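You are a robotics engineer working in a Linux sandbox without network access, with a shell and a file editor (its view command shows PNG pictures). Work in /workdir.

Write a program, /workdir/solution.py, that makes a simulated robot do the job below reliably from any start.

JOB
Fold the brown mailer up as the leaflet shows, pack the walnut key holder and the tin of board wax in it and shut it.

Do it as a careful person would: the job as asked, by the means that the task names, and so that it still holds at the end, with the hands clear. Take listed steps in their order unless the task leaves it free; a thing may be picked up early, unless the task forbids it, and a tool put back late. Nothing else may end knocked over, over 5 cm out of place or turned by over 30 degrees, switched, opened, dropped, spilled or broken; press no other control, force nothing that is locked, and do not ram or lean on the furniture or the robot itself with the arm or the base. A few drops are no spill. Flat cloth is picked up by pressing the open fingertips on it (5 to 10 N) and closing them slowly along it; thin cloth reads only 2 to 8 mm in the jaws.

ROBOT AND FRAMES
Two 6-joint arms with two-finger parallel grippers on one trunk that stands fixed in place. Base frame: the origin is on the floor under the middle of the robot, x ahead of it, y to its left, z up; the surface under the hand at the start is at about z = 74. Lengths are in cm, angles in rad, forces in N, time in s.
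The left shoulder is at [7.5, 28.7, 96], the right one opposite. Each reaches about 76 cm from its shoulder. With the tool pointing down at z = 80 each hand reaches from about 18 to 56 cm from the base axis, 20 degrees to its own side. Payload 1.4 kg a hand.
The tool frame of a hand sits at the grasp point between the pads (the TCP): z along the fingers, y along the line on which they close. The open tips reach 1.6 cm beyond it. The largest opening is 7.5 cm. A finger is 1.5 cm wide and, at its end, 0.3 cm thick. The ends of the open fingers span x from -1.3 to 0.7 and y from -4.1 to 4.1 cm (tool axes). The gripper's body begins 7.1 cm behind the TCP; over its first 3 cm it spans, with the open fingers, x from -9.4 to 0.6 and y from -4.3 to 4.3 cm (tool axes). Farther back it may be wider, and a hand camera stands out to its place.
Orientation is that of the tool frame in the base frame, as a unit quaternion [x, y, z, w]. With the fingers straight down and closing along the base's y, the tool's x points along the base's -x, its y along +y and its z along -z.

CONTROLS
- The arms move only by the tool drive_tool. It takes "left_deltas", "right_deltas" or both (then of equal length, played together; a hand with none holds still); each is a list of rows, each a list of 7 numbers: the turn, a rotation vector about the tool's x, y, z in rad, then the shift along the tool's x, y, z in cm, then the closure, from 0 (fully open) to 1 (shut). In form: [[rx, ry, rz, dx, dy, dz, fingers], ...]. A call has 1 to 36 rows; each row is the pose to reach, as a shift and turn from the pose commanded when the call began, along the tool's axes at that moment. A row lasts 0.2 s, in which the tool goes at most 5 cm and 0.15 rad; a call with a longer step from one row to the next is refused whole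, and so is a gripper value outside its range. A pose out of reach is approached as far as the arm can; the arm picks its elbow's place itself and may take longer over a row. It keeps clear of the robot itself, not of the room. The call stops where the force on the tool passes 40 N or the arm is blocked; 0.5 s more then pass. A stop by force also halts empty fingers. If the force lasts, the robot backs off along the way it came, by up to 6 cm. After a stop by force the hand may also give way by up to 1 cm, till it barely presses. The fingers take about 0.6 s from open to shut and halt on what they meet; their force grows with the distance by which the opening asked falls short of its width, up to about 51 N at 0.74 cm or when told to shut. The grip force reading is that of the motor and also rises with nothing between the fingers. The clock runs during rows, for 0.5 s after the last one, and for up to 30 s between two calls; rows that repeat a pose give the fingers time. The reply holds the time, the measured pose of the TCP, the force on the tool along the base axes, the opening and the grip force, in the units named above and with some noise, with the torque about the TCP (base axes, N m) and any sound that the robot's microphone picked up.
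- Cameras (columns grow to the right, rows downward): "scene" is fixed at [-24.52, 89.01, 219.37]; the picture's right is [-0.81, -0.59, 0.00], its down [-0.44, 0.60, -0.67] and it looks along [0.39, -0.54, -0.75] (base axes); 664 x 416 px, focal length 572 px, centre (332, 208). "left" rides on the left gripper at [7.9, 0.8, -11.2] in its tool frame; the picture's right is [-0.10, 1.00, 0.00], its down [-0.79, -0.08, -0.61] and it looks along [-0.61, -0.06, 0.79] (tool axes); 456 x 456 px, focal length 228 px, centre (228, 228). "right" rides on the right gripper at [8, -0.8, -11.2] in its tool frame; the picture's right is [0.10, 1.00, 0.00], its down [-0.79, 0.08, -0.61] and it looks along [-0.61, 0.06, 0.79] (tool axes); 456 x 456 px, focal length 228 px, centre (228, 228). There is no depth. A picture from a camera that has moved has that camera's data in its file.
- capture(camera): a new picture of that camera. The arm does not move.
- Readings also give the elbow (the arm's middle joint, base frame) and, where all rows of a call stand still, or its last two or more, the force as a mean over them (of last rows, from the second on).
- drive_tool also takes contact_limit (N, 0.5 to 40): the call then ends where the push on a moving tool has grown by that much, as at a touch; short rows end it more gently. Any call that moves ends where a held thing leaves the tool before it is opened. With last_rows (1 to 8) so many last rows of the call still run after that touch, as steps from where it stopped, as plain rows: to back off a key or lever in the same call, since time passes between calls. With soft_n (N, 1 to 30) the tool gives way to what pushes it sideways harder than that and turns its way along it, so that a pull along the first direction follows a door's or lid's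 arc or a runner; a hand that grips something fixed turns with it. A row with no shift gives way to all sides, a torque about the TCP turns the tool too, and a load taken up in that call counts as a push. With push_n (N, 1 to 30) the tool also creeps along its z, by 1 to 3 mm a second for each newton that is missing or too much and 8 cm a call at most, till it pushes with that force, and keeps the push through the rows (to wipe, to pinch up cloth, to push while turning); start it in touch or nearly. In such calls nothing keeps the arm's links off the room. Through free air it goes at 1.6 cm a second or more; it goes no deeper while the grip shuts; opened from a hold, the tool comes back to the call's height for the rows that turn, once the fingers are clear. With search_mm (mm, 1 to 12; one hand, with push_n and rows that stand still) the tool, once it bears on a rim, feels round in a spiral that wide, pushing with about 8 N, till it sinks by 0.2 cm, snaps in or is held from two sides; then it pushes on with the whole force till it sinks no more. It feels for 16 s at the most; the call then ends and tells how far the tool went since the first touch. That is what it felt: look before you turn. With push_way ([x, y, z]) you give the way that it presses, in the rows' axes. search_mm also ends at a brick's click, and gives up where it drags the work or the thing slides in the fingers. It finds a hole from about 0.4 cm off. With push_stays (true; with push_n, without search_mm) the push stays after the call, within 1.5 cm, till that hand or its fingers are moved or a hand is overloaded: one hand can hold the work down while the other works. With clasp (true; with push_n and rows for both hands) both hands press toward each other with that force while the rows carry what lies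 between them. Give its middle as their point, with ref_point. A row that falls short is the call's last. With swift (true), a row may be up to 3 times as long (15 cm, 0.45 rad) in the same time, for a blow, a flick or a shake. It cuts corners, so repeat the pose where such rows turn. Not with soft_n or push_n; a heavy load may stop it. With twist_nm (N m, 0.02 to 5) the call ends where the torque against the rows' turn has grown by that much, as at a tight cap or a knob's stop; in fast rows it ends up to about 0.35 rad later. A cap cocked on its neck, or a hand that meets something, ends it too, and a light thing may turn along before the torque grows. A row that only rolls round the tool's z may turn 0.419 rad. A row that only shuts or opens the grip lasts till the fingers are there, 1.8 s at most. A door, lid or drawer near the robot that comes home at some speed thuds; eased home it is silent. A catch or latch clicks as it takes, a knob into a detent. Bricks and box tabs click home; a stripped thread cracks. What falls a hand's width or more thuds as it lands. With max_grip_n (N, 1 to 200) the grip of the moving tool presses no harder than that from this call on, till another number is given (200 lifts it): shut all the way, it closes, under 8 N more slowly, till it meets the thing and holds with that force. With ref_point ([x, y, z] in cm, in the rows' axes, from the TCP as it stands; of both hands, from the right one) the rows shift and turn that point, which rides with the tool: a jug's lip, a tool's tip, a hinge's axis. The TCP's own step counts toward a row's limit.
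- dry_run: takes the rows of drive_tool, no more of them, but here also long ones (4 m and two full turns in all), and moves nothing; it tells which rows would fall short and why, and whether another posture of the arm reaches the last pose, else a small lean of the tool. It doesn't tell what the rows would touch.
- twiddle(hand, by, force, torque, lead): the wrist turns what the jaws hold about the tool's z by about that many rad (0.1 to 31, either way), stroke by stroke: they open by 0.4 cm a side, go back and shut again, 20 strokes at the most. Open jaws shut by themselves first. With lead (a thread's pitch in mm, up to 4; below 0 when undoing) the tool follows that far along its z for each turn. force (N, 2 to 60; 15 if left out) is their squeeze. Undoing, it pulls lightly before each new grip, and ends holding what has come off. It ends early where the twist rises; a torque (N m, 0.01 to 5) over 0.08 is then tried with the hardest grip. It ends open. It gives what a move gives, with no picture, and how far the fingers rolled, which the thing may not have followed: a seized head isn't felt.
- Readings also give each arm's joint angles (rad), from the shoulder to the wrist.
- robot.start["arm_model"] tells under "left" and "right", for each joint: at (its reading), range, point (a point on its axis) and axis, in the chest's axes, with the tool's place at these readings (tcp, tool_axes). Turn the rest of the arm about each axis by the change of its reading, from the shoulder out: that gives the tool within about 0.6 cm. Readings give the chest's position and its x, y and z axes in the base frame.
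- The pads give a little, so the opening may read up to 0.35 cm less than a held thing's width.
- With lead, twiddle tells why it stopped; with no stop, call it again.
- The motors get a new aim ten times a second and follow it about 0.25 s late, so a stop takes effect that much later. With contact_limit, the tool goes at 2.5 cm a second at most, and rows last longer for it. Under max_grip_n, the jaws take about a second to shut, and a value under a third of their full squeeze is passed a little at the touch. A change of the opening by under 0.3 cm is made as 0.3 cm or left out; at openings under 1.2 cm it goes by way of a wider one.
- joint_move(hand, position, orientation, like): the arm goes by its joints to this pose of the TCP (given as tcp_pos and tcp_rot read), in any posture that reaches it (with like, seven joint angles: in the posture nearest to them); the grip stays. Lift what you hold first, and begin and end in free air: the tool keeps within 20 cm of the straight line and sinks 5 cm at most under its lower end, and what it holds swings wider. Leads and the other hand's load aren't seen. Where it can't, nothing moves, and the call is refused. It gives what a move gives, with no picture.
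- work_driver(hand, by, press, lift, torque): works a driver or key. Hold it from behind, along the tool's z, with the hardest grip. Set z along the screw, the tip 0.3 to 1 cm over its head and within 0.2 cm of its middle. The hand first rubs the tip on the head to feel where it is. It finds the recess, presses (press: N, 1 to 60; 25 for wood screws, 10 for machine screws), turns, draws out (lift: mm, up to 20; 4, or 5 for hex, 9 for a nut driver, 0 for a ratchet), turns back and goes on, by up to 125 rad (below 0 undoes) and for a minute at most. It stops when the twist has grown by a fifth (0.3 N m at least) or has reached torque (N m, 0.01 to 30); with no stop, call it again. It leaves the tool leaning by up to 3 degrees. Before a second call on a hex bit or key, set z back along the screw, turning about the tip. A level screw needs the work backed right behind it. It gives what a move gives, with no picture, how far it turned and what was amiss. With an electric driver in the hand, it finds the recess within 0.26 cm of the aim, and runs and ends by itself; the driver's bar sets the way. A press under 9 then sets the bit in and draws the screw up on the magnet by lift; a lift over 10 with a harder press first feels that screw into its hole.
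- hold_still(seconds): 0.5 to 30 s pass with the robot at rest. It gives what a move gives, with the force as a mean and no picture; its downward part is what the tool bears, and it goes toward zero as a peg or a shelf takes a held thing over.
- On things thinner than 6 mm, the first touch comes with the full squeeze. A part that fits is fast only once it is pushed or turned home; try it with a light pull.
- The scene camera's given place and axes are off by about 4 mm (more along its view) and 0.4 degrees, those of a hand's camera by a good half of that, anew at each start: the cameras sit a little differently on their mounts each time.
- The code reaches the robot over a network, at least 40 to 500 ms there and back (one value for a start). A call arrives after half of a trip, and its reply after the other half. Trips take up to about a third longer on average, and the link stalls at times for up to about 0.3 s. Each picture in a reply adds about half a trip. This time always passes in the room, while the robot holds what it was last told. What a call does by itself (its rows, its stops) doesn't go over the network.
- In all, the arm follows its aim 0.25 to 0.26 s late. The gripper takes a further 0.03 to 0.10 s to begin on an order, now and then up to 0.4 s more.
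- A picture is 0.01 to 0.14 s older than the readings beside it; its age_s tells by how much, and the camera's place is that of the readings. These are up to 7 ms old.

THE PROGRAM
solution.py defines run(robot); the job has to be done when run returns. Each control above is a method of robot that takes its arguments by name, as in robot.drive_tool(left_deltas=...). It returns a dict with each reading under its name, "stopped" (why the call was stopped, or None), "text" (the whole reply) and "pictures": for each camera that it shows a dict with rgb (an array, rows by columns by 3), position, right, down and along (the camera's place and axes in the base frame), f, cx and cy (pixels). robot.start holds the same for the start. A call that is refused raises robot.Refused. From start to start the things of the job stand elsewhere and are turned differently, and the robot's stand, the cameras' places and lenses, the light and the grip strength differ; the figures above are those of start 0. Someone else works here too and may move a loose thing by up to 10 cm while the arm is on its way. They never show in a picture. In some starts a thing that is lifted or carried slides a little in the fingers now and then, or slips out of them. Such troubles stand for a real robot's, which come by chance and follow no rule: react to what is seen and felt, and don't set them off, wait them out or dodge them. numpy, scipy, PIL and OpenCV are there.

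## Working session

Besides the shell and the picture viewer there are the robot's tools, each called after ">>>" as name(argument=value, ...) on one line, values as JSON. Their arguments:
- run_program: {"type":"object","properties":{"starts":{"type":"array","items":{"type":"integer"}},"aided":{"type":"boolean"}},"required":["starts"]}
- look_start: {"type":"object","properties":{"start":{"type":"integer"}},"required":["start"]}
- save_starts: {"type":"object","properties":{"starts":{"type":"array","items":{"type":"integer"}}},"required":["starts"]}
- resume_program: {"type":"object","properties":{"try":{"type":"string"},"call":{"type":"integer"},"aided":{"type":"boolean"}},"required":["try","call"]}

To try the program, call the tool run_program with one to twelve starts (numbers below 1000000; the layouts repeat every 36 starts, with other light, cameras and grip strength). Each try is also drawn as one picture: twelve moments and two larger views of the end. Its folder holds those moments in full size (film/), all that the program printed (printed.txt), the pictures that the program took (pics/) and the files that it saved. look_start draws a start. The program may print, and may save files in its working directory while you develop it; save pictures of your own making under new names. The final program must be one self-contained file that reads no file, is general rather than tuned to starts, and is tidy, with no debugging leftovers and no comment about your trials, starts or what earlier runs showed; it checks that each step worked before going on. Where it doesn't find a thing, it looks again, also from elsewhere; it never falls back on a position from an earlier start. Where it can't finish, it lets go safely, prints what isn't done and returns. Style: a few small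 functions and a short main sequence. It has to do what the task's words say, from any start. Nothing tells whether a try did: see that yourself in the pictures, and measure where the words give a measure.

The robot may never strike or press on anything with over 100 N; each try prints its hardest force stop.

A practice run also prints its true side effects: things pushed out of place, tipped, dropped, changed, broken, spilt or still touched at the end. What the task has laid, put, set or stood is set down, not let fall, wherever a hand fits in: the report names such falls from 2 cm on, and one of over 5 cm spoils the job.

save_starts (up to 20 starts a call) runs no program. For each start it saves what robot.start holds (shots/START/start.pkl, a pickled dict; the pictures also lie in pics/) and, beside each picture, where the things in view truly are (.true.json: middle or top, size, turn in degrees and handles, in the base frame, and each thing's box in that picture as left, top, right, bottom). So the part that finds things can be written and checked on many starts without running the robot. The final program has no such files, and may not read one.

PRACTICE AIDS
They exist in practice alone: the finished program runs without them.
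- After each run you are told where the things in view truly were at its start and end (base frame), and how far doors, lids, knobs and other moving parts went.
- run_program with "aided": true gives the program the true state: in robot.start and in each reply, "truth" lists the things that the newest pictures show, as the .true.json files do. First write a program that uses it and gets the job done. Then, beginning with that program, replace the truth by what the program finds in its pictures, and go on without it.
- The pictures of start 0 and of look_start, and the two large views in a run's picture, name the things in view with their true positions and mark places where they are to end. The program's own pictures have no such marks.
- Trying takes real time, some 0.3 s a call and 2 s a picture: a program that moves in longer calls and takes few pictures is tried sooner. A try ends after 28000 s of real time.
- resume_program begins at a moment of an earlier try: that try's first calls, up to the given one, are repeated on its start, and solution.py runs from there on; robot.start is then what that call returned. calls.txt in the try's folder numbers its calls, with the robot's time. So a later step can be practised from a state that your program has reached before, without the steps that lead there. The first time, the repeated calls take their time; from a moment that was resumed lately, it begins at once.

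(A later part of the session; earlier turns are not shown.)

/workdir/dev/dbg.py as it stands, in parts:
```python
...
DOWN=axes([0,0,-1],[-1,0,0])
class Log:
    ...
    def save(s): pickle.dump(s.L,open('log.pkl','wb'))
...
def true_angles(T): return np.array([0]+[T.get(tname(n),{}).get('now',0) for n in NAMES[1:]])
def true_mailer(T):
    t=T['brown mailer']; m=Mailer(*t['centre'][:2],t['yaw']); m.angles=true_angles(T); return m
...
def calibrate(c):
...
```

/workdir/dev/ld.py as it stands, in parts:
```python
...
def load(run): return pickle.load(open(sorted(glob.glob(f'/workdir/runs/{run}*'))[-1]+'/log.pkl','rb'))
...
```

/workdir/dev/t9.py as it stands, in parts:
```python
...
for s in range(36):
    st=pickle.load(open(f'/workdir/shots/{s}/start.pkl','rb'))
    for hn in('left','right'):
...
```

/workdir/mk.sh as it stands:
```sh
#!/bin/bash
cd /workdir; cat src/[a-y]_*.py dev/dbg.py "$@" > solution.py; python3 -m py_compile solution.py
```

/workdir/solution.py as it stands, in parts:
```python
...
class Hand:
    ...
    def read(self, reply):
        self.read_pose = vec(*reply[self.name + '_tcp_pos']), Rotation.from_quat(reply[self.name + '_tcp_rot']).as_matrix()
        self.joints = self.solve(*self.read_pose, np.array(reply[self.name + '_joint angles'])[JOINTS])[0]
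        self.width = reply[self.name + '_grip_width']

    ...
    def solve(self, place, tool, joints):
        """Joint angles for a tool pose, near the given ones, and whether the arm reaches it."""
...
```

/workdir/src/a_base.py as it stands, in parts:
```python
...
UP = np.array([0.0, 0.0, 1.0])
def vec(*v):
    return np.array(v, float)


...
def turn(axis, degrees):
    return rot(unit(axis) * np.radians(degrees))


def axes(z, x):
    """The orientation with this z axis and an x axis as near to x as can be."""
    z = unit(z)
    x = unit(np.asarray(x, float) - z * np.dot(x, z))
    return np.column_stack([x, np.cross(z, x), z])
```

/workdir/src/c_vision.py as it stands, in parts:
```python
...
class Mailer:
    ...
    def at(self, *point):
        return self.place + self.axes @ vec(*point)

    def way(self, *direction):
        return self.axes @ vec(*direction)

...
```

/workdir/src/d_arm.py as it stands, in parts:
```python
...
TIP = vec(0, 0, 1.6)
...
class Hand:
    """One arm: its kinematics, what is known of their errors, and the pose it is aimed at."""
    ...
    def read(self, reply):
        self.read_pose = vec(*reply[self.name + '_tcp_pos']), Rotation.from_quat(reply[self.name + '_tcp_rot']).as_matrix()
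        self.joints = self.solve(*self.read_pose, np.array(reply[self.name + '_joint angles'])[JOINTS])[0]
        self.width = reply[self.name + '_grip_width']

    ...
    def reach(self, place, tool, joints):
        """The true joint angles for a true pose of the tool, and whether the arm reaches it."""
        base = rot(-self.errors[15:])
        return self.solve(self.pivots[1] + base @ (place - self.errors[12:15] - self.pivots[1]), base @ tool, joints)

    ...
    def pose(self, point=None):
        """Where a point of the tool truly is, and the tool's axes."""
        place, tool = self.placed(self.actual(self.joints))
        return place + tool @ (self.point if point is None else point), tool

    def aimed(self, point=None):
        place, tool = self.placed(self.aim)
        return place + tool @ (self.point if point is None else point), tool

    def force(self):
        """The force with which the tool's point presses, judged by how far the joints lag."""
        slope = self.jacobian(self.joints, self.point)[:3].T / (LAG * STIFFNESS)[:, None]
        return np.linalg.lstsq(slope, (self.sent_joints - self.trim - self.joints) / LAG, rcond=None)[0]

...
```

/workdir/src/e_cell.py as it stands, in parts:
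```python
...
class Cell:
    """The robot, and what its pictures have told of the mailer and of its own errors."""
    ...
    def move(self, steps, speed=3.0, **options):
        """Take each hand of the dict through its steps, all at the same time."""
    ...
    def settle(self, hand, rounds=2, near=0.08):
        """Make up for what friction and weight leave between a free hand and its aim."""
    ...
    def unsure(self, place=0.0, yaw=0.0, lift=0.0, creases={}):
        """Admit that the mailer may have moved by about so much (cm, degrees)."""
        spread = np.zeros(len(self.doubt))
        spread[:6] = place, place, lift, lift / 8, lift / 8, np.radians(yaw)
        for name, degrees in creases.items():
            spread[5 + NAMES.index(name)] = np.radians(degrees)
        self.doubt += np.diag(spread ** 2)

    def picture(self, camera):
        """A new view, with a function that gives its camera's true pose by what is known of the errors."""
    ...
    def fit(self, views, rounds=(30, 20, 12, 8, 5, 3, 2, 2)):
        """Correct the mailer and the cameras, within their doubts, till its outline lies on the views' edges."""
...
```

```bash
cd /workdir; cat dev/leaf.py; ls shots/0 shots/0/pics 2>/dev/null; ls pics | head; python3 - <<'E'
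import pickle,glob,json
f=glob.glob('shots/27/**/*scene*.true.json',recursive=True); print(f)
for t in json.load(open(f[0])) if isinstance(json.load(open(f[0])),list) else json.load(open(f[0])).items(): print(t)
E
```

```text
import pickle,numpy as np,cv2
st=pickle.load(open('shots/29/start.pkl','rb'))
im=st['pictures']['scene']['rgb'][:,:,::-1].copy()
cv2.imwrite('view/a.png',cv2.resize(im[110:400,370:],None,fx=4,fy=4,interpolation=cv2.INTER_CUBIC))
shots/0:
pics
start.pkl

shots/0/pics:
000_left.json
000_left.png
000_left.true.json
000_right.json
000_right.png
000_right.true.json
000_scene.json
000_scene.png
000_scene.true.json
['shots/27/pics/000_scene.true.json']
('time_s', 0.0)
('things', [{'name': 'brown mailer', 'centre': [36.9, 6.8, 74.1], 'size': [19.6, 11.8, 0.3], 'yaw': 0.0, 'tilt': 0, 'foot_top_z': [74.0, 74.3], 'box': [215, 200, 333, 264]}, {'name': 'walnut key holder', 'centre': [39.9, 43.6, 74.9], 'size': [12.0, 4.2, 1.8], 'yaw': 96.0, 'tilt': 0, 'foot_top_z': [74.0, 75.8], 'box': [217, 127, 247, 153]}, {'name': 'brown mailer inside', 'top': [36.9, 7.2, 74.3], 'size': [15.2, 9.1], 'yaw': 0.0}, {'name': 'tin of board wax', 'centre': [39.4, -25.7, 74.9], 'size': [5.4, 5.4, 1.8], 'yaw': 128.0, 'tilt': 0, 'foot_top_z': [74.0, 75.8], 'box': [351, 325, 386, 359]}, {'name': 'brown mailer front wall', 'centre': [36.9, -2.3, 74.1], 'moves': 'turns', 'axis': [-1.0, 0.0, 0.0], 'pivot': [36.9, 0.9, 74.1], 'now': 0.0, 'shut_open': [90.0, 0.0], 'box': [237, 233, 348, 286]}, {'name': 'brown mailer left front ear', 'centre': [24.8, -2.2, 74.1], 'handles': [[22.7, -1.8, 74.1]], 'moves': 'turns', 'axis': [0.0, 1.0, 0.0], 'pivot': [27.4, -2.4, 74.1], 'now': -0.0, 'shut_open': [90.0, 0.0], 'box': [208, 264, 248, 290]}, {'name': 'brown mailer lid', 'centre': [36.9, 24.7, 74.1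], 'moves': 'turns', 'axis': [1.0, 0.0, 0.0], 'pivot': [36.9, 19.0, 74.1], 'now': -0.0, 'shut_open': [90.0, 0.0], 'box': [195, 163, 281, 207]}, {'name': 'brown mailer back wall', 'centre': [36.9, 15.8, 74.1], 'moves': 'turns', 'axis': [1.0, 0.0, 0.0], 'pivot': [36.9, 12.7, 74.1], 'now': -0.0, 'shut_open': [90.0, 0.0], 'box': [207, 188, 306, 226]}, {'name': 'brown mailer left lid wing', 'centre': [25.9, 24.8, 74.1], 'handles': [[23.6, 26.0, 74.1]], 'moves': 'turns', 'axis': [0.0, 1.0, 0.0], 'pivot': [28.2, 24.5, 74.1], 'now': 0.0, 'shut_open': [90.0, 0.0], 'box': [176, 180, 211, 208]}, {'name': 'brown mailer left back ear', 'centre': [24.8, 15.7, 74.1], 'handles': [[22.7, 15.3, 74.1]], 'moves': 'turns', 'axis': [0.0, 1.0, 0.0], 'pivot': [27.4, 15.9, 74.1], 'now': 0.0, 'shut_open': [90.0, 0.0], 'box': [183, 209, 216, 233]}, {'name': 'brown mailer left outer wall', 'centre': [23.9, 6.8, 74.1], 'moves': 'turns', 'axis': [0.0, 1.0, 0.0], 'pivot': [27.1, 6.8, 74.1], 'now': -0.0, 'shut_open': [90.0, 0.0], 'box': [183, 226, 235, 276]}, {'name': 'brown mailer right front ear', 'centre': [49.0, -2.2, 74.1], 'handles': [[51.1, -1.8, 74.1]], 'moves': 'turns', 'axis': [0.0, -1.0, 0.0], 'pivot': [46.4, -2.4, 74.1], 'now': -0.0, 'shut_open': [90.0, 0.0], 'box': [333, 226, 368, 252]}, {'name': 'brown mailer tuck flap', 'centre': [36.9, 33.2, 74.1], 'handles': [[36.9, 35.2, 74.1]], 'moves': 'turns', 'axis': [1.0, 0.0, 0.0], 'pivot': [36.9, 30.4, 74.1], 'now': -0.0, 'shut_open': [90.0, 0.0], 'box': [193, 150, 259, 178]}, {'name': 'brown mailer left wall top', 'centre': [20.4, 6.8, 74.1], 'moves': 'turns', 'axis': [0.0, 1.0, 0.0], 'pivot': [20.8, 6.8, 74.1], 'now': -0.0, 'shut_open': [90.0, 0.0], 'box': [180, 237, 200, 275]}, {'name': 'brown mailer right lid wing', 'centre': [48.0, 24.8, 74.1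], 'handles': [[50.2, 26.0, 74.1]], 'moves': 'turns', 'axis': [0.0, -1.0, 0.0], 'pivot': [45.6, 24.5, 74.1], 'now': 0.0, 'shut_open': [90.0, 0.0]}, {'name': 'brown mailer right back ear', 'centre': [49.0, 15.7, 74.1], 'handles': [[51.1, 15.3, 74.1]], 'moves': 'turns', 'axis': [0.0, -1.0, 0.0], 'pivot': [46.4, 15.9, 74.1], 'now': 0.0, 'shut_open': [90.0, 0.0], 'box': [302, 182, 328, 200]}])
```

```bash
cd /workdir; python3 dev/leaf.py; python3 - <<'E'
import json,glob
seen={}
for s in range(36):
    for f in glob.glob(f'shots/{s}/pics/*.true.json'):
        for t in json.load(open(f))['things']:
            seen.setdefault(t['name'],(s,t))
for k,(s,t) in seen.items(): print(s,{a:b for a,b in t.items() if a!='box'})
E
```

```text
0 {'name': 'brown mailer', 'centre': [41.3, -3.6, 74.1], 'size': [19.6, 11.8, 0.3], 'yaw': -121.0, 'tilt': 0, 'foot_top_z': [74.0, 74.3]}
0 {'name': 'walnut key holder', 'centre': [45.3, 35.1, 74.9], 'size': [12.0, 4.2, 1.8], 'yaw': 28.0, 'tilt': 0, 'foot_top_z': [74.0, 75.8]}
0 {'name': 'brown mailer inside', 'top': [41.6, -3.8, 74.3], 'size': [15.2, 9.1], 'yaw': -121.0}
0 {'name': 'tin of board wax', 'centre': [49.0, -35.3, 74.9], 'size': [5.4, 5.4, 1.8], 'yaw': 97.0, 'tilt': 0, 'foot_top_z': [74.0, 75.8]}
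0 {'name': 'brown mailer front wall', 'centre': [33.5, 1.0, 74.1], 'moves': 'turns', 'axis': [0.51, 0.86, 0.0], 'pivot': [36.2, -0.6, 74.1], 'now': 0.0, 'shut_open': [90.0, 0.0]}
0 {'name': 'brown mailer left front ear', 'centre': [39.8, 11.4, 74.1], 'handles': [[41.2, 12.9, 74.1]], 'moves': 'turns', 'axis': [0.86, -0.51, 0.0], 'pivot': [38.3, 9.2, 74.1], 'now': -0.0, 'shut_open': [90.0, 0.0]}
0 {'name': 'brown mailer right front ear', 'centre': [27.4, -9.5, 74.1], 'handles': [[26.7, -11.5, 74.1]], 'moves': 'turns', 'axis': [-0.86, 0.51, 0.0], 'pivot': [28.6, -7.1, 74.1], 'now': -0.0, 'shut_open': [90.0, 0.0]}
0 {'name': 'brown mailer left outer wall', 'centre': [47.9, 7.6, 74.1], 'moves': 'turns', 'axis': [0.86, -0.51, 0.0], 'pivot': [46.3, 4.8, 74.1], 'now': -0.0, 'shut_open': [90.0, 0.0]}
0 {'name': 'brown mailer left wall top', 'centre': [49.7, 10.6, 74.1], 'moves': 'turns', 'axis': [0.86, -0.51, 0.0], 'pivot': [49.5, 10.3, 74.1], 'now': 0.0, 'shut_open': [90.0, 0.0]}
0 {'name': 'brown mailer right outer wall', 'centre': [34.7, -14.8, 74.1], 'moves': 'turns', 'axis': [-0.86, 0.51, 0.0], 'pivot': [36.3, -12.1, 74.1], 'now': -0.0, 'shut_open': [90.0, 0.0]}
0 {'name': 'brown mailer left inner wall', 'centre': [51.4, 13.5, 74.1], 'handles': [[52.6, 15.5, 74.1]], 'moves': 'turns', 'axis': [0.86, -0.51, 0.0], 'pivot': [49.9, 10.8, 74.1], 'now': 0.0, 'shut_open': [90.0, 0.0]}
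0 {'name': 'brown mailer right wall top', 'centre': [32.9, -17.8, 74.1], 'moves': 'turns', 'axis': [-0.86, 0.51, 0.0], 'pivot': [33.1, -17.5, 74.1], 'now': 0.0, 'shut_open': [90.0, 0.0]}
0 {'name': 'brown mailer back wall', 'centre': [49.1, -8.2, 74.1], 'moves': 'turns', 'axis': [-0.51, -0.86, 0.0], 'pivot': [46.4, -6.6, 74.1], 'now': -0.0, 'shut_open': [90.0, 0.0]}
0 {'name': 'brown mailer right inner wall', 'centre': [31.1, -20.7, 74.1], 'handles': [[30.0, -22.7, 74.1]], 'moves': 'turns', 'axis': [-0.86, 0.51, 0.0], 'pivot': [32.7, -18.1, 74.1], 'now': 0.0, 'shut_open': [90.0, 0.0]}
0 {'name': 'brown mailer left back ear', 'centre': [55.1, 2.3, 74.1], 'handles': [[55.9, 4.3, 74.1]], 'moves': 'turns', 'axis': [0.86, -0.51, 0.0], 'pivot': [54.0, -0.1, 74.1], 'now': 0.0, 'shut_open': [90.0, 0.0]}
0 {'name': 'brown mailer right back ear', 'centre': [42.8, -18.6, 74.1], 'handles': [[41.4, -20.2, 74.1]], 'moves': 'turns', 'axis': [-0.86, 0.51, 0.0], 'pivot': [44.3, -16.4, 74.1], 'now': 0.0, 'shut_open': [90.0, 0.0]}
2 {'name': 'brown mailer left lid wing', 'centre': [44.1, 21.5, 74.1], 'handles': [[43.1, 23.9, 74.1]], 'moves': 'turns', 'axis': [0.64, 0.77, 0.0], 'pivot': [45.7, 19.9, 74.1], 'now': 0.0, 'shut_open': [90.0, 0.0]}
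2 {'name': 'brown mailer lid', 'centre': [52.5, 14.4, 74.1], 'moves': 'turns', 'axis': [0.77, -0.64, 0.0], 'pivot': [48.8, 10.0, 74.1], 'now': -0.0, 'shut_open': [90.0, 0.0]}
3 {'name': 'mailer leaflet', 'centre': [77.0, -32.0, 87.3], 'size': [42.0, 19.3, 26.5], 'yaw': -104.0, 'tilt': 0, 'foot_top_z': [74.0, 100.5]}
4 {'name': 'brown mailer right lid wing', 'centre': [58.8, 3.4, 74.1], 'handles': [[60.3, 1.3, 74.1]], 'moves': 'turns', 'axis': [-0.99, -0.11, 0.0], 'pivot': [58.3, 5.7, 74.1], 'now': 0.0, 'shut_open': [90.0, 0.0]}
10 {'name': 'brown mailer tuck flap', 'centre': [28.0, 13.7, 74.1], 'handles': [[26.6, 15.0, 74.1]], 'moves': 'turns', 'axis': [0.69, 0.73, 0.0], 'pivot': [30.1, 11.7, 74.1], 'now': -0.0, 'shut_open': [90.0, 0.0]}
```

View /workdir/view/a.png

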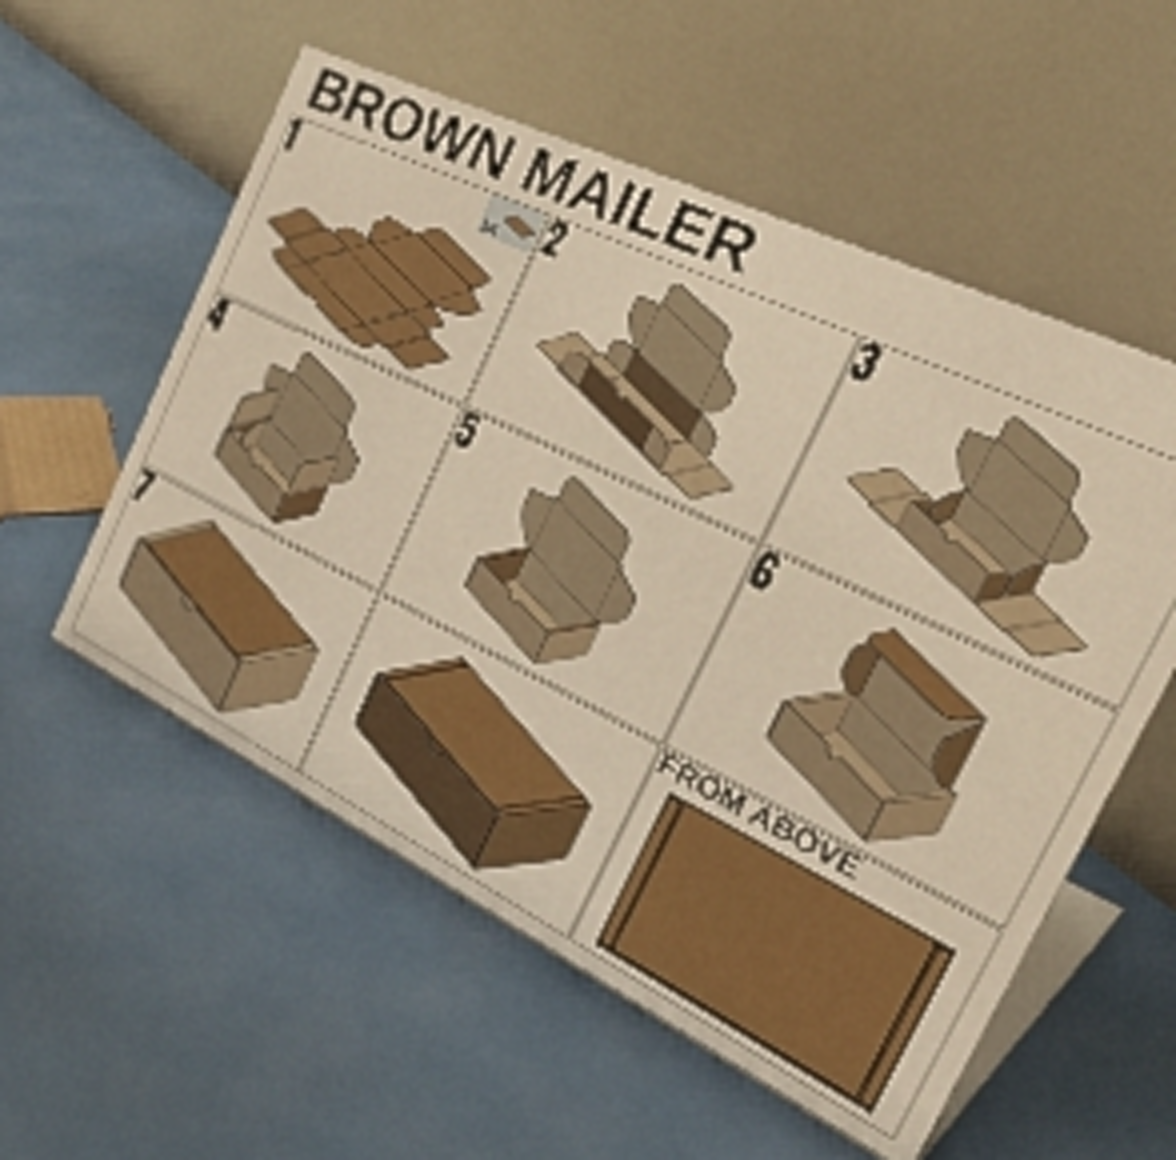

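```bash
cd /workdir; cat > exp/e4.py <<'E'
def run(robot):
    robot=Log(robot)
    try: go(robot)
    finally: robot.save()
def go(robot):
    c=Cell(robot); m=c.mailer=true_mailer(robot.T)
    calibrate(c); H=c.left
    def look(u=.3):
        v=c.picture(H.name); m.angles=true_angles(robot.T); c.unsure(u,u*3); c.fit([v]); return round(m.angles[1],1)
    def st():
        s=np.sign(H.pose()[1][:,1]@m.way(0,1,0)); f=lambda y:(m.axes.T@(H.pose(vec(0,s*y,1.6))[0]-m.place))[1:]
        return f'{f(-H.width/2)}{f(H.width/2)} w{H.width} g{robot.L[-2][2].get("left_grip_force")}'
    c.move({c.right:[dict(at=vec(36,-40,95),tool=DOWN)]})
    for trial in range(8):
        N,G,split,tilt,sp=22,16,1,.035,1
        R=axes(m.way(0,tilt,-1),m.way(-1,0,0)); s=np.sign(R[:,1]@m.way(0,1,0)); u=4
        c.move({H:[dict(at=m.at(u,-5.15,3),tool=R,point=(0,s*3.75,1.6),gap=7.5,rows=5)]},max_grip_n=200); look()
        c.move({H:[dict(at=m.at(u,-5.15,.6))]},1); c.settle(H)
        P=(0,0,-N); mid=(0,s*split,1.6)
        c.move({H:[dict(at=m.at(u,-5.15,.15)),dict(point=mid,push=P,rows=5)]},.5); look(); a=st()
        c.move({H:[dict(gap=0,push=P,rows=2)]},max_grip_n=G); look(); b=st()
        c.move({H:[dict(point=(0,s*(H.width/2+.2),1.6),push=P,rows=4)]}); a0=look(); d=st()
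        c.move({H:[dict(tool=turn(m.way(-1,0,0),13)@R,push=P)]},sp); a1=look(); e=st()
        print('->',a0,a1,'\n  ',a,'|',b,'|',d,'|',e)
        if a1>8 and trial>=4:
            c.move({H:[dict(tool=turn(m.way(-1,0,0),50)@R,push=P)]},2); a1=look(); print('up',a1,st()); break
        c.move({H:[dict(gap=7.5,rows=4),dict(at=H.aimed()[0]+[0,0,2])]},max_grip_n=200); H.trim[:]=0
    c.move({H:[dict(gap=7.5,rows=4)]},max_grip_n=200); H.trim[:]=0
    def wall(a,r,n=0): a=np.radians(a); return m.at(u,-5.9-r*np.cos(a)+n*np.sin(a),r*np.sin(a)+n*np.cos(a))
    def tool(a): return turn(m.way(-1,0,0),a-90)@axes(m.way(0,0,-1),m.way(-1,0,0))
    p,Rn=H.aimed(); c.move({H:[dict(at=p-Rn[:,2]*2+[0,0,3])]}); rest=look(); print('rest',rest)
    c.move({H:[dict(at=m.at(u,-8,14),tool=tool(90),point=TIP)]}); rest=look(); print('rest',rest)
    c.move({H:[dict(at=wall(rest,10),tool=tool(max(rest,40)),gap=3)]}); rest=look(); print('rest',rest)
    c.move({H:[dict(at=wall(rest,3.5))]},1)
    cur=max(rest,40)
    for a in (60,75,90,105,120,135,90,60):
        c.move({H:[dict(gap=0,rows=4)]},max_grip_n=15)
        c.move({H:[dict(at=wall(b,3.5),tool=tool(b)) for b in np.linspace(cur,a,6)[1:]]},2); held=look(); F=m.axes.T@H.force()
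        c.move({H:[dict(gap=6,rows=3)]},max_grip_n=200); rest=look()
        robot.hold_still(seconds=10); r2=look()
        print(a,'held',held,'rest',rest,r2,'F',F,'tilt',robot.T['brown mailer']['tilt'],robot.T['brown mailer']['centre'],m.place)
        cur=r2; c.move({H:[dict(at=wall(cur,3.5),tool=tool(cur))]})
E
./mk.sh exp/e4.py
```

```text
(no output)
```

>>> run_program(starts=[27], aided=true)

```text
start 27: the program crashed; ended at 144 s after 88 calls; force stops 0; side effects: none; picture: runs/029_start27/film.png
truly, at the start (base frame, cm): brown mailer middle [36.9, 6.8, 74.1], turned 0.0 degrees; walnut key holder middle [39.9, 43.6, 74.9], turned 96.0 degrees; brown mailer inside top [36.9, 7.2, 74.3], turned 0.0 degrees; tin of board wax middle [39.4, -25.7, 74.9], turned 128.0 degrees; brown mailer front wall middle [36.9, -2.3, 74.1], turned to 0.0 degrees (shut 90.0, open 0.0); brown mailer left front ear middle [24.8, -2.2, 74.1], turned to -0.0 degrees (shut 90.0, open 0.0); brown mailer lid middle [36.9, 24.7, 74.1], turned to -0.0 degrees (shut 90.0, open 0.0); brown mailer back wall middle [36.9, 15.8, 74.1], turned to -0.0 degrees (shut 90.0, open 0.0); brown mailer left lid wing middle [25.9, 24.8, 74.1], turned to 0.0 degrees (shut 90.0, open 0.0); brown mailer left back ear middle [24.8, 15.7, 74.1], turned to 0.0 degrees (shut 90.0, open 0.0); brown mailer left outer wall middle [23.9, 6.8, 74.1], turned to -0.0 degrees (shut 90.0, open 0.0); brown mailer right front ear middle [49.0, -2.2, 74.1], turned to -0.0 degrees (shut 90.0, open 0.0); brown mailer tuck flap middle [36.9, 33.2, 74.1], turned to -0.0 degrees (shut 90.0, open 0.0); brown mailer left wall top middle [20.4, 6.8, 74.1], turned to -0.0 degrees (shut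 90.0, open 0.0); brown mailer right lid wing middle [48.0, 24.8, 74.1], turned to 0.0 degrees (shut 90.0, open 0.0); brown mailer right back ear middle [49.0, 15.7, 74.1], turned to 0.0 degrees (shut 90.0, open 0.0)
truly, at the end (base frame, cm): brown mailer middle [37.1, 5.9, 74.2], turned 0.0 degrees; walnut key holder middle [39.9, 43.6, 74.9], turned 96.0 degrees; brown mailer inside top [37.1, 6.3, 74.3], turned 0.0 degrees; tin of board wax middle [39.4, -25.7, 74.9], turned 128.0 degrees; brown mailer front wall middle [37.1, -3.1, 74.7], turned to 10.8 degrees (shut 90.0, open 0.0); brown mailer right front ear middle [49.2, -3.0, 74.7], turned to 0.0 degrees (shut 90.0, open 0.0); brown mailer right outer wall middle [50.1, 5.8, 74.2], turned to 0.0 degrees (shut 90.0, open 0.0); brown mailer right wall top middle [53.6, 5.8, 74.2], turned to -0.0 degrees (shut 90.0, open 0.0); brown mailer left front ear middle [24.9, -3.0, 74.7], turned to 0.0 degrees (shut 90.0, open 0.0); brown mailer right inner wall middle [57.0, 5.8, 74.2], turned to -0.0 degrees (shut 90.0, open 0.0); brown mailer back wall middle [37.1, 14.9, 74.2], turned to -0.0 degrees (shut 90.0, open 0.0); brown mailer right back ear middle [49.2, 14.7, 74.2], turned to 0.0 degrees (shut 90.0, open 0.0); brown mailer left outer wall middle [24.1, 5.9, 74.2], turned to 0.1 degrees (shut 90.0, open 0.0); brown mailer left wall top middle [20.6, 5.9, 74.2], turned to -0.0 degrees (shut 90.0, open 0.0); brown mailer left back ear middle [25.0, 14.8, 74.2], turned to 0.0 degrees (shut 90.0, open 0.0); brown mailer left inner wall middle [17.2, 5.9, 74.2], turned to -0.0 degrees (shut 90.0, open 0.0)
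truly, parts that move: brown mailer front wall turns from 90 (shut) to 0 (open) degrees: 0 at the start, 0 to 13.5 on the way, 10.8 at the end; brown mailer left front ear turns from 90 (shut) to 0 (open) degrees: -0 at the start, -0 to -0 on the way, 0 at the end; brown mailer lid turns from 90 (shut) to 0 (open) degrees: -0 at the start, -0 to -0 on the way, 0 at the end; brown mailer back wall turns from 90 (shut) to 0 (open) degrees: -0 at the start, -0 to -0 on the way, -0 at the end; brown mailer left lid wing turns from 90 (shut) to 0 (open) degrees: 0 at the start, 0 to 0 on the way, 0 at the end; brown mailer left back ear turns from 90 (shut) to 0 (open) degrees: 0 at the start, 0 to 0 on the way, 0 at the end; brown mailer left outer wall turns from 90 (shut) to 0 (open) degrees: -0 at the start, -0 to 0.1 on the way, 0.1 at the end; brown mailer right front ear turns from 90 (shut) to 0 (open) degrees: -0 at the start, -0 to -0 on the way, 0 at the end
cal [ 0.55  0.36  0.93  1.97  2.24 -1.12] [ 0.75  0.03  0.22 -0.27  0.27 -0.33] [ 0.08 -0.1  -0.04] [-0.17 -0.    0.19]
-> -0.0 12.9 
   [-12.72  -0.45][-5.22 -0.18] w7.5 g0.1 | [-12.17  -0.44][-5.32 -0.16] w6.86 g12.9 | [-12.19  -0.38][-5.34 -0.1 ] w6.86 g13.3 | [-12.03   1.01][-5.32 -0.09] w6.8 g10.1
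-> 0.2 12.4 
   [-12.62  -0.43][-5.18 -0.16] w7.45 g0.1 | [-12.18  -0.42][-5.36 -0.16] w6.83 g12.9 | [-12.16  -0.4 ][-5.33 -0.12] w6.83 g12.2 | [-12.06   0.94][-5.36 -0.11] w6.78 g10.3
-> 0.1 12.6 
   [-12.63  -0.41][-5.18 -0.13] w7.45 g0.1 | [-12.17  -0.41][-5.35 -0.15] w6.83 g11.5 | [-12.15  -0.39][-5.36 -0.1 ] w6.8 g10.8 | [-12.02   0.99][-5.35 -0.08] w6.75 g14.5
-> -0.0 13.5 
   [-12.6  -0.4][-5.16 -0.13] w7.45 g0.0 | [-12.16  -0.39][-5.23 -0.11] w6.94 g9.8 | [-12.15  -0.39][-5.24 -0.11] w6.92 g10.0 | [-12.02   1.09][-5.26 -0.09] w6.86 g13.0
-> 0.1 13.5 
   [-12.56  -0.38][-5.12 -0.12] w7.45 g0.0 | [-12.14  -0.39][-5.18 -0.12] w6.97 g11.7 | [-12.15  -0.39][-5.19 -0.11] w6.97 g11.4 | [-12.02   1.09][-5.2  -0.09] w6.92 g14.5
up 10.8 [-7.62  2.54][-5.35  0.22] w3.25 g0.0
rest 10.8
rest 10.8
Traceback (most recent call last):
  File "solution.py", line 576, in run
    try: go(robot)
         ~~^^^^^^^
  File "solution.py", line 606, in go
    c.move({H:[dict(at=wall(rest,10),tool=tool(max(rest,40)),gap=3)]}); rest=look(); print('rest',rest)
    ~~~~~~^^^^^^^^^^^^^^^^^^^^^^^^^^^^^^^^^^^^^^^^^^^^^^^^^^^^^^^^^^^^
  File "solution.py", line 437, in move
    plans = {hand: hand.plan(way, speed) for hand, way in steps.items()}
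                   ~~~~~~~~~^^^^^^^^^^^^
  File "solution.py", line 389, in plan
    raise Stuck(f'the {self.name} hand does not reach {np.round(place + shift * k, 1)} {joints}')
<run_path>.Stuck: the left hand does not reach [40.4 -2.7 86.6] [0.73 1.18 0.42 1.62 1.64 0.75]
```

```bash
cd /workdir; cat > dev/rmap.py <<'E'
exec(open('/workdir/dev/ld.py').read())
st=pickle.load(open('shots/27/start.pkl','rb'))
H=Hand(st,'left'); print(H.limits.T, H.pivots)
for s in range(0,36,5): 
    t=pickle.load(open(f'shots/{s}/start.pkl','rb')); print(t['chest position'],np.round(Hand(t,'left').pivots[1],1),end='; ')
print()
# max lean of the hand's body toward azimuth az (0 = body leans away from robot, 90 = to the left), camera outward or inward
for x,y in [(30,0),(30,10),(40,-10),(40,0),(40,10),(40,20),(50,-10),(50,0),(50,10),(60,0),(60,10)]:
    out=[]
    for az in range(0,360,30):
        best=-1
        for roll in (0,):
            q=H.reach(vec(x,y,78)+UP*1.6,DOWN,vec(-.5,.8,.8,1.4,1.5,0)*0+H.joints)[0]
            for lean in range(0,95,5):
                d=vec(np.cos(np.radians(az)),np.sin(np.radians(az)),0)
                R=turn(np.cross(UP,d),lean)@DOWN
                q,ok=H.reach(vec(x,y,78)-R@TIP,R,q)
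                if ok: best=lean
                elif best>=0: break
        out.append(best)
    print((x,y),out)
E
python3 dev/rmap.py
```

```text
[[-2.58 -1.54  0.03 -1.54  0.03 -2.06]
 [ 3.02  2.06  3.05  1.54  3.11  2.06]] [[  5.99  29.98  91.9 ]
 [  7.91  29.43  95.99]
 [ 13.51  27.86 121.74]
 [ 37.73  21.02 123.34]
 [ 41.65  19.92 116.  ]
 [ 37.91  21.01 112.41]]
[0.0, -0.0, 96.0] [ 7.5 28.7 96. ]; [-0.01, -0.01, 96.01] [ 8.  29.8 96. ]; [0.0, -0.0, 95.99] [ 7.7 29.  96. ]; [0.0, 0.0, 95.99] [ 7.9 29.3 96. ]; [-0.0, 0.0, 95.99] [ 7.4 31.5 96. ]; [-0.01, -0.0, 95.99] [ 8.  29.7 96. ]; [0.0, -0.02, 96.0] [ 7.7 29.  96. ]; [-0.01, -0.02, 95.98] [ 7.7 28.9 96. ]; 
(30, 0) [30, 55, 85, 80, 65, 70, 85, 75, 45, 25, 20, 20]
(30, 10) [40, 55, 75, 85, 65, 60, 75, 80, 65, 45, 35, 35]
(40, -10) [-1, -1, 25, -1, 80, 80, 90, -1, -1, -1, -1, -1]
(40, 0) [10, 20, 70, 85, 75, 70, 85, 85, 30, 10, 10, 5]
(40, 10) [20, 30, 60, 85, 75, 65, 75, 85, 60, 30, 20, 20]
(40, 20) [25, 35, 55, 80, 80, 65, 65, 85, 80, 50, 30, 25]
(50, -10) [-1, -1, -1, 90, -1, -1, 30, -1, -1, -1, -1, -1]
(50, 0) [-1, -1, -1, 90, 10, -1, -1, 90, -1, -1, -1, -1]
(50, 10) [0, 0, 10, 90, 85, 75, 80, 90, 45, 0, 0, 0]
(60, 0) [-1, -1, -1, -1, 35, -1, -1, -1, -1, -1, -1, -1]
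(60, 10) [-1, -1, -1, -1, -1, 20, -1, -1, -1, -1, -1, -1]
```

```bash
cd /workdir; python3 - <<'E'
import json,glob
for s in range(36):
    T={}
    for f in glob.glob(f'shots/{s}/pics/*.true.json'):
        for t in json.load(open(f))['things']: T[t['name']]=t
    g=lambda n:(T[n]['centre'][:2],T[n]['yaw']) if n in T else None
    print(s,g('brown mailer'),g('walnut key holder'),g('tin of board wax') and g('tin of board wax')[0],g('mailer leaflet'))
E
cat > exp/e5.py <<'E'
def run(robot):
    robot=Log(robot)
    try: go(robot)
    finally: robot.save()
def go(robot):
    c=Cell(robot); m=c.mailer=true_mailer(robot.T)
    calibrate(c); H=c.left
    def look(u=.3):
        v=c.picture(H.name); m.angles=true_angles(robot.T); c.unsure(u,u*3); c.fit([v]); return round(m.angles[1],1)
    def st():
        s=np.sign(H.pose()[1][:,1]@m.way(0,1,0)); f=lambda y:(m.axes.T@(H.pose(vec(0,s*y,1.6))[0]-m.place))[1:]
        return f'{f(-H.width/2)}{f(H.width/2)} w{H.width} g{robot.L[-2][2].get("left_grip_force")}'
    c.move({c.right:[dict(at=vec(36,-40,95),tool=DOWN)]})
    R=axes(m.way(0,.035,-1),m.way(-1,0,0)*np.sign(1)); u=-4
    R=axes(m.way(0,.035,-1),m.way(1,0,0)); s=np.sign(R[:,1]@m.way(0,1,0))
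    c.move({H:[dict(at=m.at(u,-5.3,3),tool=R,point=(0,s*3.75,1.6),gap=7.5,rows=5)]},max_grip_n=200); look()
    c.move({H:[dict(at=m.at(u,-5.3,.6))]},1); c.settle(H)
    P=(0,0,-22)
    c.move({H:[dict(at=m.at(u,-5.3,.15)),dict(point=(0,s,1.6),push=P,rows=5)]},.5)
    c.move({H:[dict(gap=0,push=P,rows=2)]},max_grip_n=16)
    c.move({H:[dict(point=(0,s*(H.width/2+.2),1.6),push=P,rows=4)]})
    c.move({H:[dict(tool=turn(m.way(-1,0,0),25)@R,push=P)]},1); a1=look(); print('first',a1,st())
    for k in range(8):
        g=min(7.5,H.width+2.0)
        p=H.aimed()[0]; Rn=H.aimed()[1]
        c.move({H:[dict(gap=g,point=(0,s*(g/2+.2),1.6),at=p+[0,0,.6],rows=4)]},max_grip_n=200)
        c.move({H:[dict(tool=R,at=m.at(u,-5.2,1))]},2); rest=look(); print(' rest',rest,st())
        if rest>100: break
        g=min(7.5,6.3*np.cos(np.radians(rest))+1.3)
        P=(0,0,-10)
        c.move({H:[dict(gap=g,point=(0,s*(g/2+.2),1.6),at=m.at(u,-5.2,1),rows=3)]})
        c.move({H:[dict(at=m.at(u,-5.2,.15)),dict(push=P,rows=3)]},.7)
        w=max(.3,6.3*np.cos(np.radians(rest)))
        c.move({H:[dict(gap=0,point=(0,s*(w/2+.2),1.6),at=m.at(u,-5.6,.15),push=P,rows=5)]},max_grip_n=8); a0=look(); b=st()
        p=H.aimed()[0]
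        c.move({H:[dict(point=(0,s*(H.width/2+.2),1.6),at=m.at(u,-5.6,.15),tool=turn(m.way(-1,0,0),25)@R,push=P)]},1.5); a1=look(); print('squeezed',a0,b,'turned',a1,st(),m.axes.T@H.force())
E
./mk.sh exp/e5.py
```

```text
0 ([41.3, -3.6], -121.0) ([45.3, 35.1], 28.0) [49.0, -35.3] None
1 ([41.1, 0.3], -66.0) ([58.2, 36.4], -121.0) [60.0, -17.2] None
2 ([41.0, 0.6], -40.0) ([28.5, 39.8], -21.0) [39.4, -27.8] None
3 ([42.6, 10.3], -34.0) ([40.0, 39.8], 6.0) [54.6, -17.8] ([77.0, -32.0], -104.0)
4 ([39.7, 12.4], -84.0) ([53.1, 37.9], -33.0) [27.1, -22.9] None
5 ([39.5, 19.5], -85.0) ([22.4, 40.7], -7.0) [34.6, -20.8] None
6 ([34.1, 23.3], -55.0) ([36.2, 57.5], -48.0) [34.4, -6.8] None
7 ([41.4, -1.8], -100.0) ([31.0, 38.3], -26.0) [41.7, -32.4] None
8 ([32.4, -5.2], -80.0) ([33.5, 43.6], -9.0) [51.5, -41.3] None
9 ([44.8, 1.3], -76.0) ([42.8, 35.0], 156.0) [42.3, -29.7] None
10 ([47.2, -4.5], 47.0) ([47.4, 33.0], -123.0) [46.5, -28.8] None
11 ([36.2, 3.1], -121.0) ([43.7, 39.9], 14.0) [37.6, -20.8] None
12 ([47.9, 13.6], -132.0) ([35.7, 39.2], 177.0) [42.4, -16.0] None
13 ([30.8, -7.2], -114.0) ([30.7, 25.4], 128.0) [27.4, -44.7] None
14 ([35.8, 4.6], -177.0) ([30.5, 25.9], 51.0) [52.5, -23.7] None
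15 ([34.7, 0.8], -89.0) ([31.0, 39.1], -78.0) [40.9, -32.3] None
16 ([33.1, 2.2], -147.0) ([33.5, 36.1], 116.0) [29.8, -29.8] None
17 ([38.8, -5.7], -56.0) ([27.9, 38.8], -165.0) [30.9, -29.1] None
18 ([43.0, 17.6], -138.0) ([43.2, 40.7], 60.0) [42.7, -20.5] None
19 ([47.0, 11.9], -161.0) ([34.2, 48.8], -27.0) [37.1, -19.5] None
20 ([39.0, 6.9], -25.0) ([55.2, 44.9], 35.0) [41.6, -16.8] None
21 ([45.2, 4.4], 102.0) ([40.9, 31.3], -176.0) [48.1, -31.6] None
22 ([39.6, 0.8], -126.0) ([26.7, 23.1], 60.0) [43.2, -27.9] None
23 ([31.5, -2.2], -109.0) ([32.7, 28.0], -130.0) [46.1, -27.6] ([66.1, -49.6], -88.0)
24 ([44.2, 2.5], -168.0) ([42.1, 30.3], -112.0) [40.4, -43.5] None
25 ([48.5, 8.3], 13.0) ([44.9, 52.6], -152.0) [53.9, -15.1] ([74.2, -32.9], -76.0)
26 ([46.7, 15.5], -121.0) ([58.9, 50.6], -27.0) [54.7, -20.1] None
27 ([36.9, 6.8], 0.0) ([39.9, 43.6], 96.0) [39.4, -25.7] None
28 ([41.1, 14.3], -55.0) ([54.1, 43.4], 155.0) [54.0, -17.9] None
29 ([39.6, -4.0], 158.0) ([25.1, 30.6], -58.0) [28.4, -39.0] None
30 ([32.4, -1.3], -48.0) ([30.5, 27.0], -12.0) [30.7, -27.6] None
31 ([37.6, -8.2], -47.0) ([26.2, 29.8], -52.0) [38.3, -35.0] None
32 ([49.2, 22.3], 165.0) ([45.7, 43.5], 172.0) [28.1, -6.8] None
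33 ([36.1, 10.6], -107.0) ([45.8, 49.0], 167.0) [23.8, -29.0] None
34 ([47.0, 6.1], -175.0) ([49.7, 27.9], -142.0) [31.4, -37.3] None
35 ([48.5, 2.9], -160.0) ([38.9, 29.3], -158.0) [33.3, -31.9] None
```

>>> run_program(starts=[15], aided=true)

```text
start 15: the program crashed; ended at 18 s after 13 calls; force stops 0; side effects: none; picture: runs/030_start15/film.png
truly, at the start (base frame, cm): brown mailer middle [34.7, 0.8, 74.1], turned -89.0 degrees; walnut key holder middle [31.0, 39.1, 74.9], turned -78.0 degrees; brown mailer inside top [35.1, 0.8, 74.3], turned -89.0 degrees; tin of board wax middle [40.9, -32.3, 74.9], turned 20.0 degrees; brown mailer left wall top middle [34.5, 17.3, 74.1], turned to 0.0 degrees (shut 90.0, open 0.0); brown mailer left inner wall middle [34.5, 20.7, 74.1], turned to 0.0 degrees (shut 90.0, open 0.0); brown mailer left outer wall middle [34.5, 13.8, 74.1], turned to -0.0 degrees (shut 90.0, open 0.0); brown mailer left back ear middle [43.5, 13.0, 74.1], turned to 0.0 degrees (shut 90.0, open 0.0); brown mailer left front ear middle [25.6, 12.8, 74.1], turned to -0.0 degrees (shut 90.0, open 0.0); brown mailer right outer wall middle [34.8, -12.2, 74.1], turned to -0.0 degrees (shut 90.0, open 0.0); brown mailer right front ear middle [25.9, -11.4, 74.1], turned to -0.0 degrees (shut 90.0, open 0.0); brown mailer right wall top middle [34.8, -15.7, 74.1], turned to 0.0 degrees (shut 90.0, open 0.0); brown mailer right inner wall middle [34.9, -19.1, 74.1], turned to 0.0 degrees (shut 90.0, open 0.0); brown mailer left lid wing middle [52.6, 12.0, 74.1], turned to 0.0 degrees (shut 90.0, open 0.0); brown mailer right back ear middle [43.7, -11.2, 74.1], turned to 0.0 degrees (shut 90.0, open 0.0); brown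 mailer back wall middle [43.7, 0.9, 74.1], turned to -0.0 degrees (shut 90.0, open 0.0)
truly, at the end (base frame, cm): brown mailer middle [34.7, 0.8, 74.1], turned -89.0 degrees; walnut key holder middle [31.0, 39.1, 74.9], turned -78.0 degrees; brown mailer inside top [35.1, 0.8, 74.3], turned -89.0 degrees; tin of board wax middle [40.9, -32.3, 74.9], turned 20.0 degrees; brown mailer left wall top middle [34.5, 17.3, 74.1], turned to 0.0 degrees (shut 90.0, open 0.0); brown mailer left inner wall middle [34.5, 20.7, 74.1], turned to 0.0 degrees (shut 90.0, open 0.0); brown mailer left outer wall middle [34.5, 13.8, 74.1], turned to -0.0 degrees (shut 90.0, open 0.0); brown mailer left front ear middle [25.6, 12.8, 74.1], turned to -0.0 degrees (shut 90.0, open 0.0); brown mailer left back ear middle [43.5, 13.0, 74.1], turned to 0.0 degrees (shut 90.0, open 0.0); brown mailer front wall middle [25.6, 0.7, 74.1], turned to 0.0 degrees (shut 90.0, open 0.0); brown mailer back wall middle [43.7, 0.9, 74.1], turned to -0.0 degrees (shut 90.0, open 0.0); brown mailer left lid wing middle [52.6, 12.0, 74.1], turned to 0.0 degrees (shut 90.0, open 0.0); brown mailer lid middle [52.6, 1.0, 74.1], turned to -0.0 degrees (shut 90.0, open 0.0); brown mailer right inner wall middle [34.9, -19.1, 74.1], turned to 0.0 degrees (shut 90.0, open 0.0); brown mailer right front ear middle [25.9, -11.4, 74.1], turned to -0.0 degrees (shut 90.0, open 0.0); brown mailer right wall top middle [34.8, -15.7, 74.1], turned to 0.0 degrees (shut 90.0, open 0.0)
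truly, parts that move: brown mailer left wall top turns from 90 (shut) to 0 (open) degrees: 0 at the start, 0 to 0 on the way, 0 at the end; brown mailer left inner wall turns from 90 (shut) to 0 (open) degrees: 0 at the start, 0 to 0 on the way, 0 at the end; brown mailer left outer wall turns from 90 (shut) to 0 (open) degrees: -0 at the start, -0 to -0 on the way, -0 at the end; brown mailer left back ear turns from 90 (shut) to 0 (open) degrees: 0 at the start, 0 to 0 on the way, 0 at the end; brown mailer left front ear turns from 90 (shut) to 0 (open) degrees: -0 at the start, -0 to -0 on the way, -0 at the end; brown mailer right outer wall turns from 90 (shut) to 0 (open) degrees: -0 at the start, -0 to -0 on the way, -0 at the end; brown mailer right front ear turns from 90 (shut) to 0 (open) degrees: -0 at the start, -0 to -0 on the way, -0 at the end; brown mailer right wall top turns from 90 (shut) to 0 (open) degrees: 0 at the start, 0 to 0 on the way, 0 at the end
cal [-0.27  0.23  0.29  1.34 -1.36 -2.63] [-0.15 -0.13  0.44 -0.69 -1.94  1.84] [ 0.11  0.21 -0.21] [-0.19 -0.05 -0.1 ]
Traceback (most recent call last):
  File "solution.py", line 576, in run
    try: go(robot)
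         ~~^^^^^^^
  File "solution.py", line 589, in go
    c.move({H:[dict(at=m.at(u,-5.3,3),tool=R,point=(0,s*3.75,1.6),gap=7.5,rows=5)]},max_grip_n=200); look()
    ~~~~~~^^^^^^^^^^^^^^^^^^^^^^^^^^^^^^^^^^^^^^^^^^^^^^^^^^^^^^^^^^^^^^^^^^^^^^^^^^^^^^^^^^^^^^^^^
  File "solution.py", line 437, in move
    plans = {hand: hand.plan(way, speed) for hand, way in steps.items()}
                   ~~~~~~~~~^^^^^^^^^^^^
  File "solution.py", line 389, in plan
    raise Stuck(f'the {self.name} hand does not reach {np.round(place + shift * k, 1)} {joints}')
<run_path>.Stuck: the left hand does not reach [29.   6.3 78.2] [0.79 0.26 2.35 0.5  1.61 2.15]
```

```bash
cd /workdir; cat > dev/dry.py <<'E'
# kinematic dry run of solution.py: python3 dev/dry.py START
import sys,pickle,json,glob,os,numpy as np
from scipy.spatial.transform import Rotation
s=sys.argv[1]; G={}
exec(compile(open('/workdir/solution.py').read(),'solution.py','exec'),G)
st=pickle.load(open(f'/workdir/shots/{s}/start.pkl','rb'))
st['truth']=[t for f in glob.glob(f'/workdir/shots/{s}/pics/*.true.json') for t in json.load(open(f))['things']]
class Fake:
    Refused=Exception
    def __init__(s): s.start=st; s.H={n:G['Hand'](st,n) for n in('left','right')}; s.P={n:h.read_pose for n,h in s.H.items()}; s.q={n:h.joints for n,h in s.H.items()}; s.w={n:7.5 for n in s.H}; s.t=0
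    def rep(s):
        r=dict(stopped=None,text='',t=s.t,truth=[])
        for n in s.H:
            r[n+'_tcp_pos']=s.P[n][0]; r[n+'_tcp_rot']=Rotation.from_matrix(s.P[n][1]).as_quat(); r[n+'_joint angles']=np.insert(s.q[n],2,0); r[n+'_grip_width']=s.w[n]; r[n+'_grip_force']=0
        return r
    def drive_tool(s,**k):
        for n,h in s.H.items():
            p,R=s.P[n]
            for row in np.array(k.get(n+'_deltas',[])):
                s.P[n]=p+R@row[3:6],R@G['rot'](row[:3]); s.q[n]=h.solve(*s.P[n],s.q[n])[0]; s.w[n]=7.5*(1-row[6])
        s.t+=.5+.2*max(len(k.get(n+'_deltas',[])) for n in s.H)
        return s.rep()
    def hold_still(s,seconds): return s.rep()
    def capture(s,camera): return dict(pictures=st['pictures'],truth=[])
C=G['Cell']; C.fit=lambda *a,**k:100; C.find_fingertips=lambda *a:0; C.picture=lambda *a:None
G['Log'].save=lambda s:0; G['DRY']=True
f=Fake(); G['run'](f); print('dry time',f.t)
E
sed -i 's/R=axes(m.way(0,.035,-1),m.way(1,0,0)); s=/s=/' exp/e5.py; ./mk.sh exp/e5.py; python3 dev/dry.py 15 | tail -5
```

```text
 rest 0.0 [-7.17  1.72][-5.17  1.81] w1.9999999999999996 g0
squeezed 0.0 [-10.19  -1.45][-10.19  -1.45] w0.0 g0 turned 0.0 [-4.43 -2.12][-4.43 -2.12] w0.0 g0 [-0.51 -0.6  -3.15]
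 rest 0.0 [-7.17  1.72][-5.17  1.81] w1.9999999999999996 g0
squeezed 0.0 [-10.19  -1.45][-10.19  -1.45] w0.0 g0 turned 0.0 [-4.43 -2.12][-4.43 -2.12] w0.0 g0 [-0.51 -0.6  -3.15]
dry time 120.40000000000005
```

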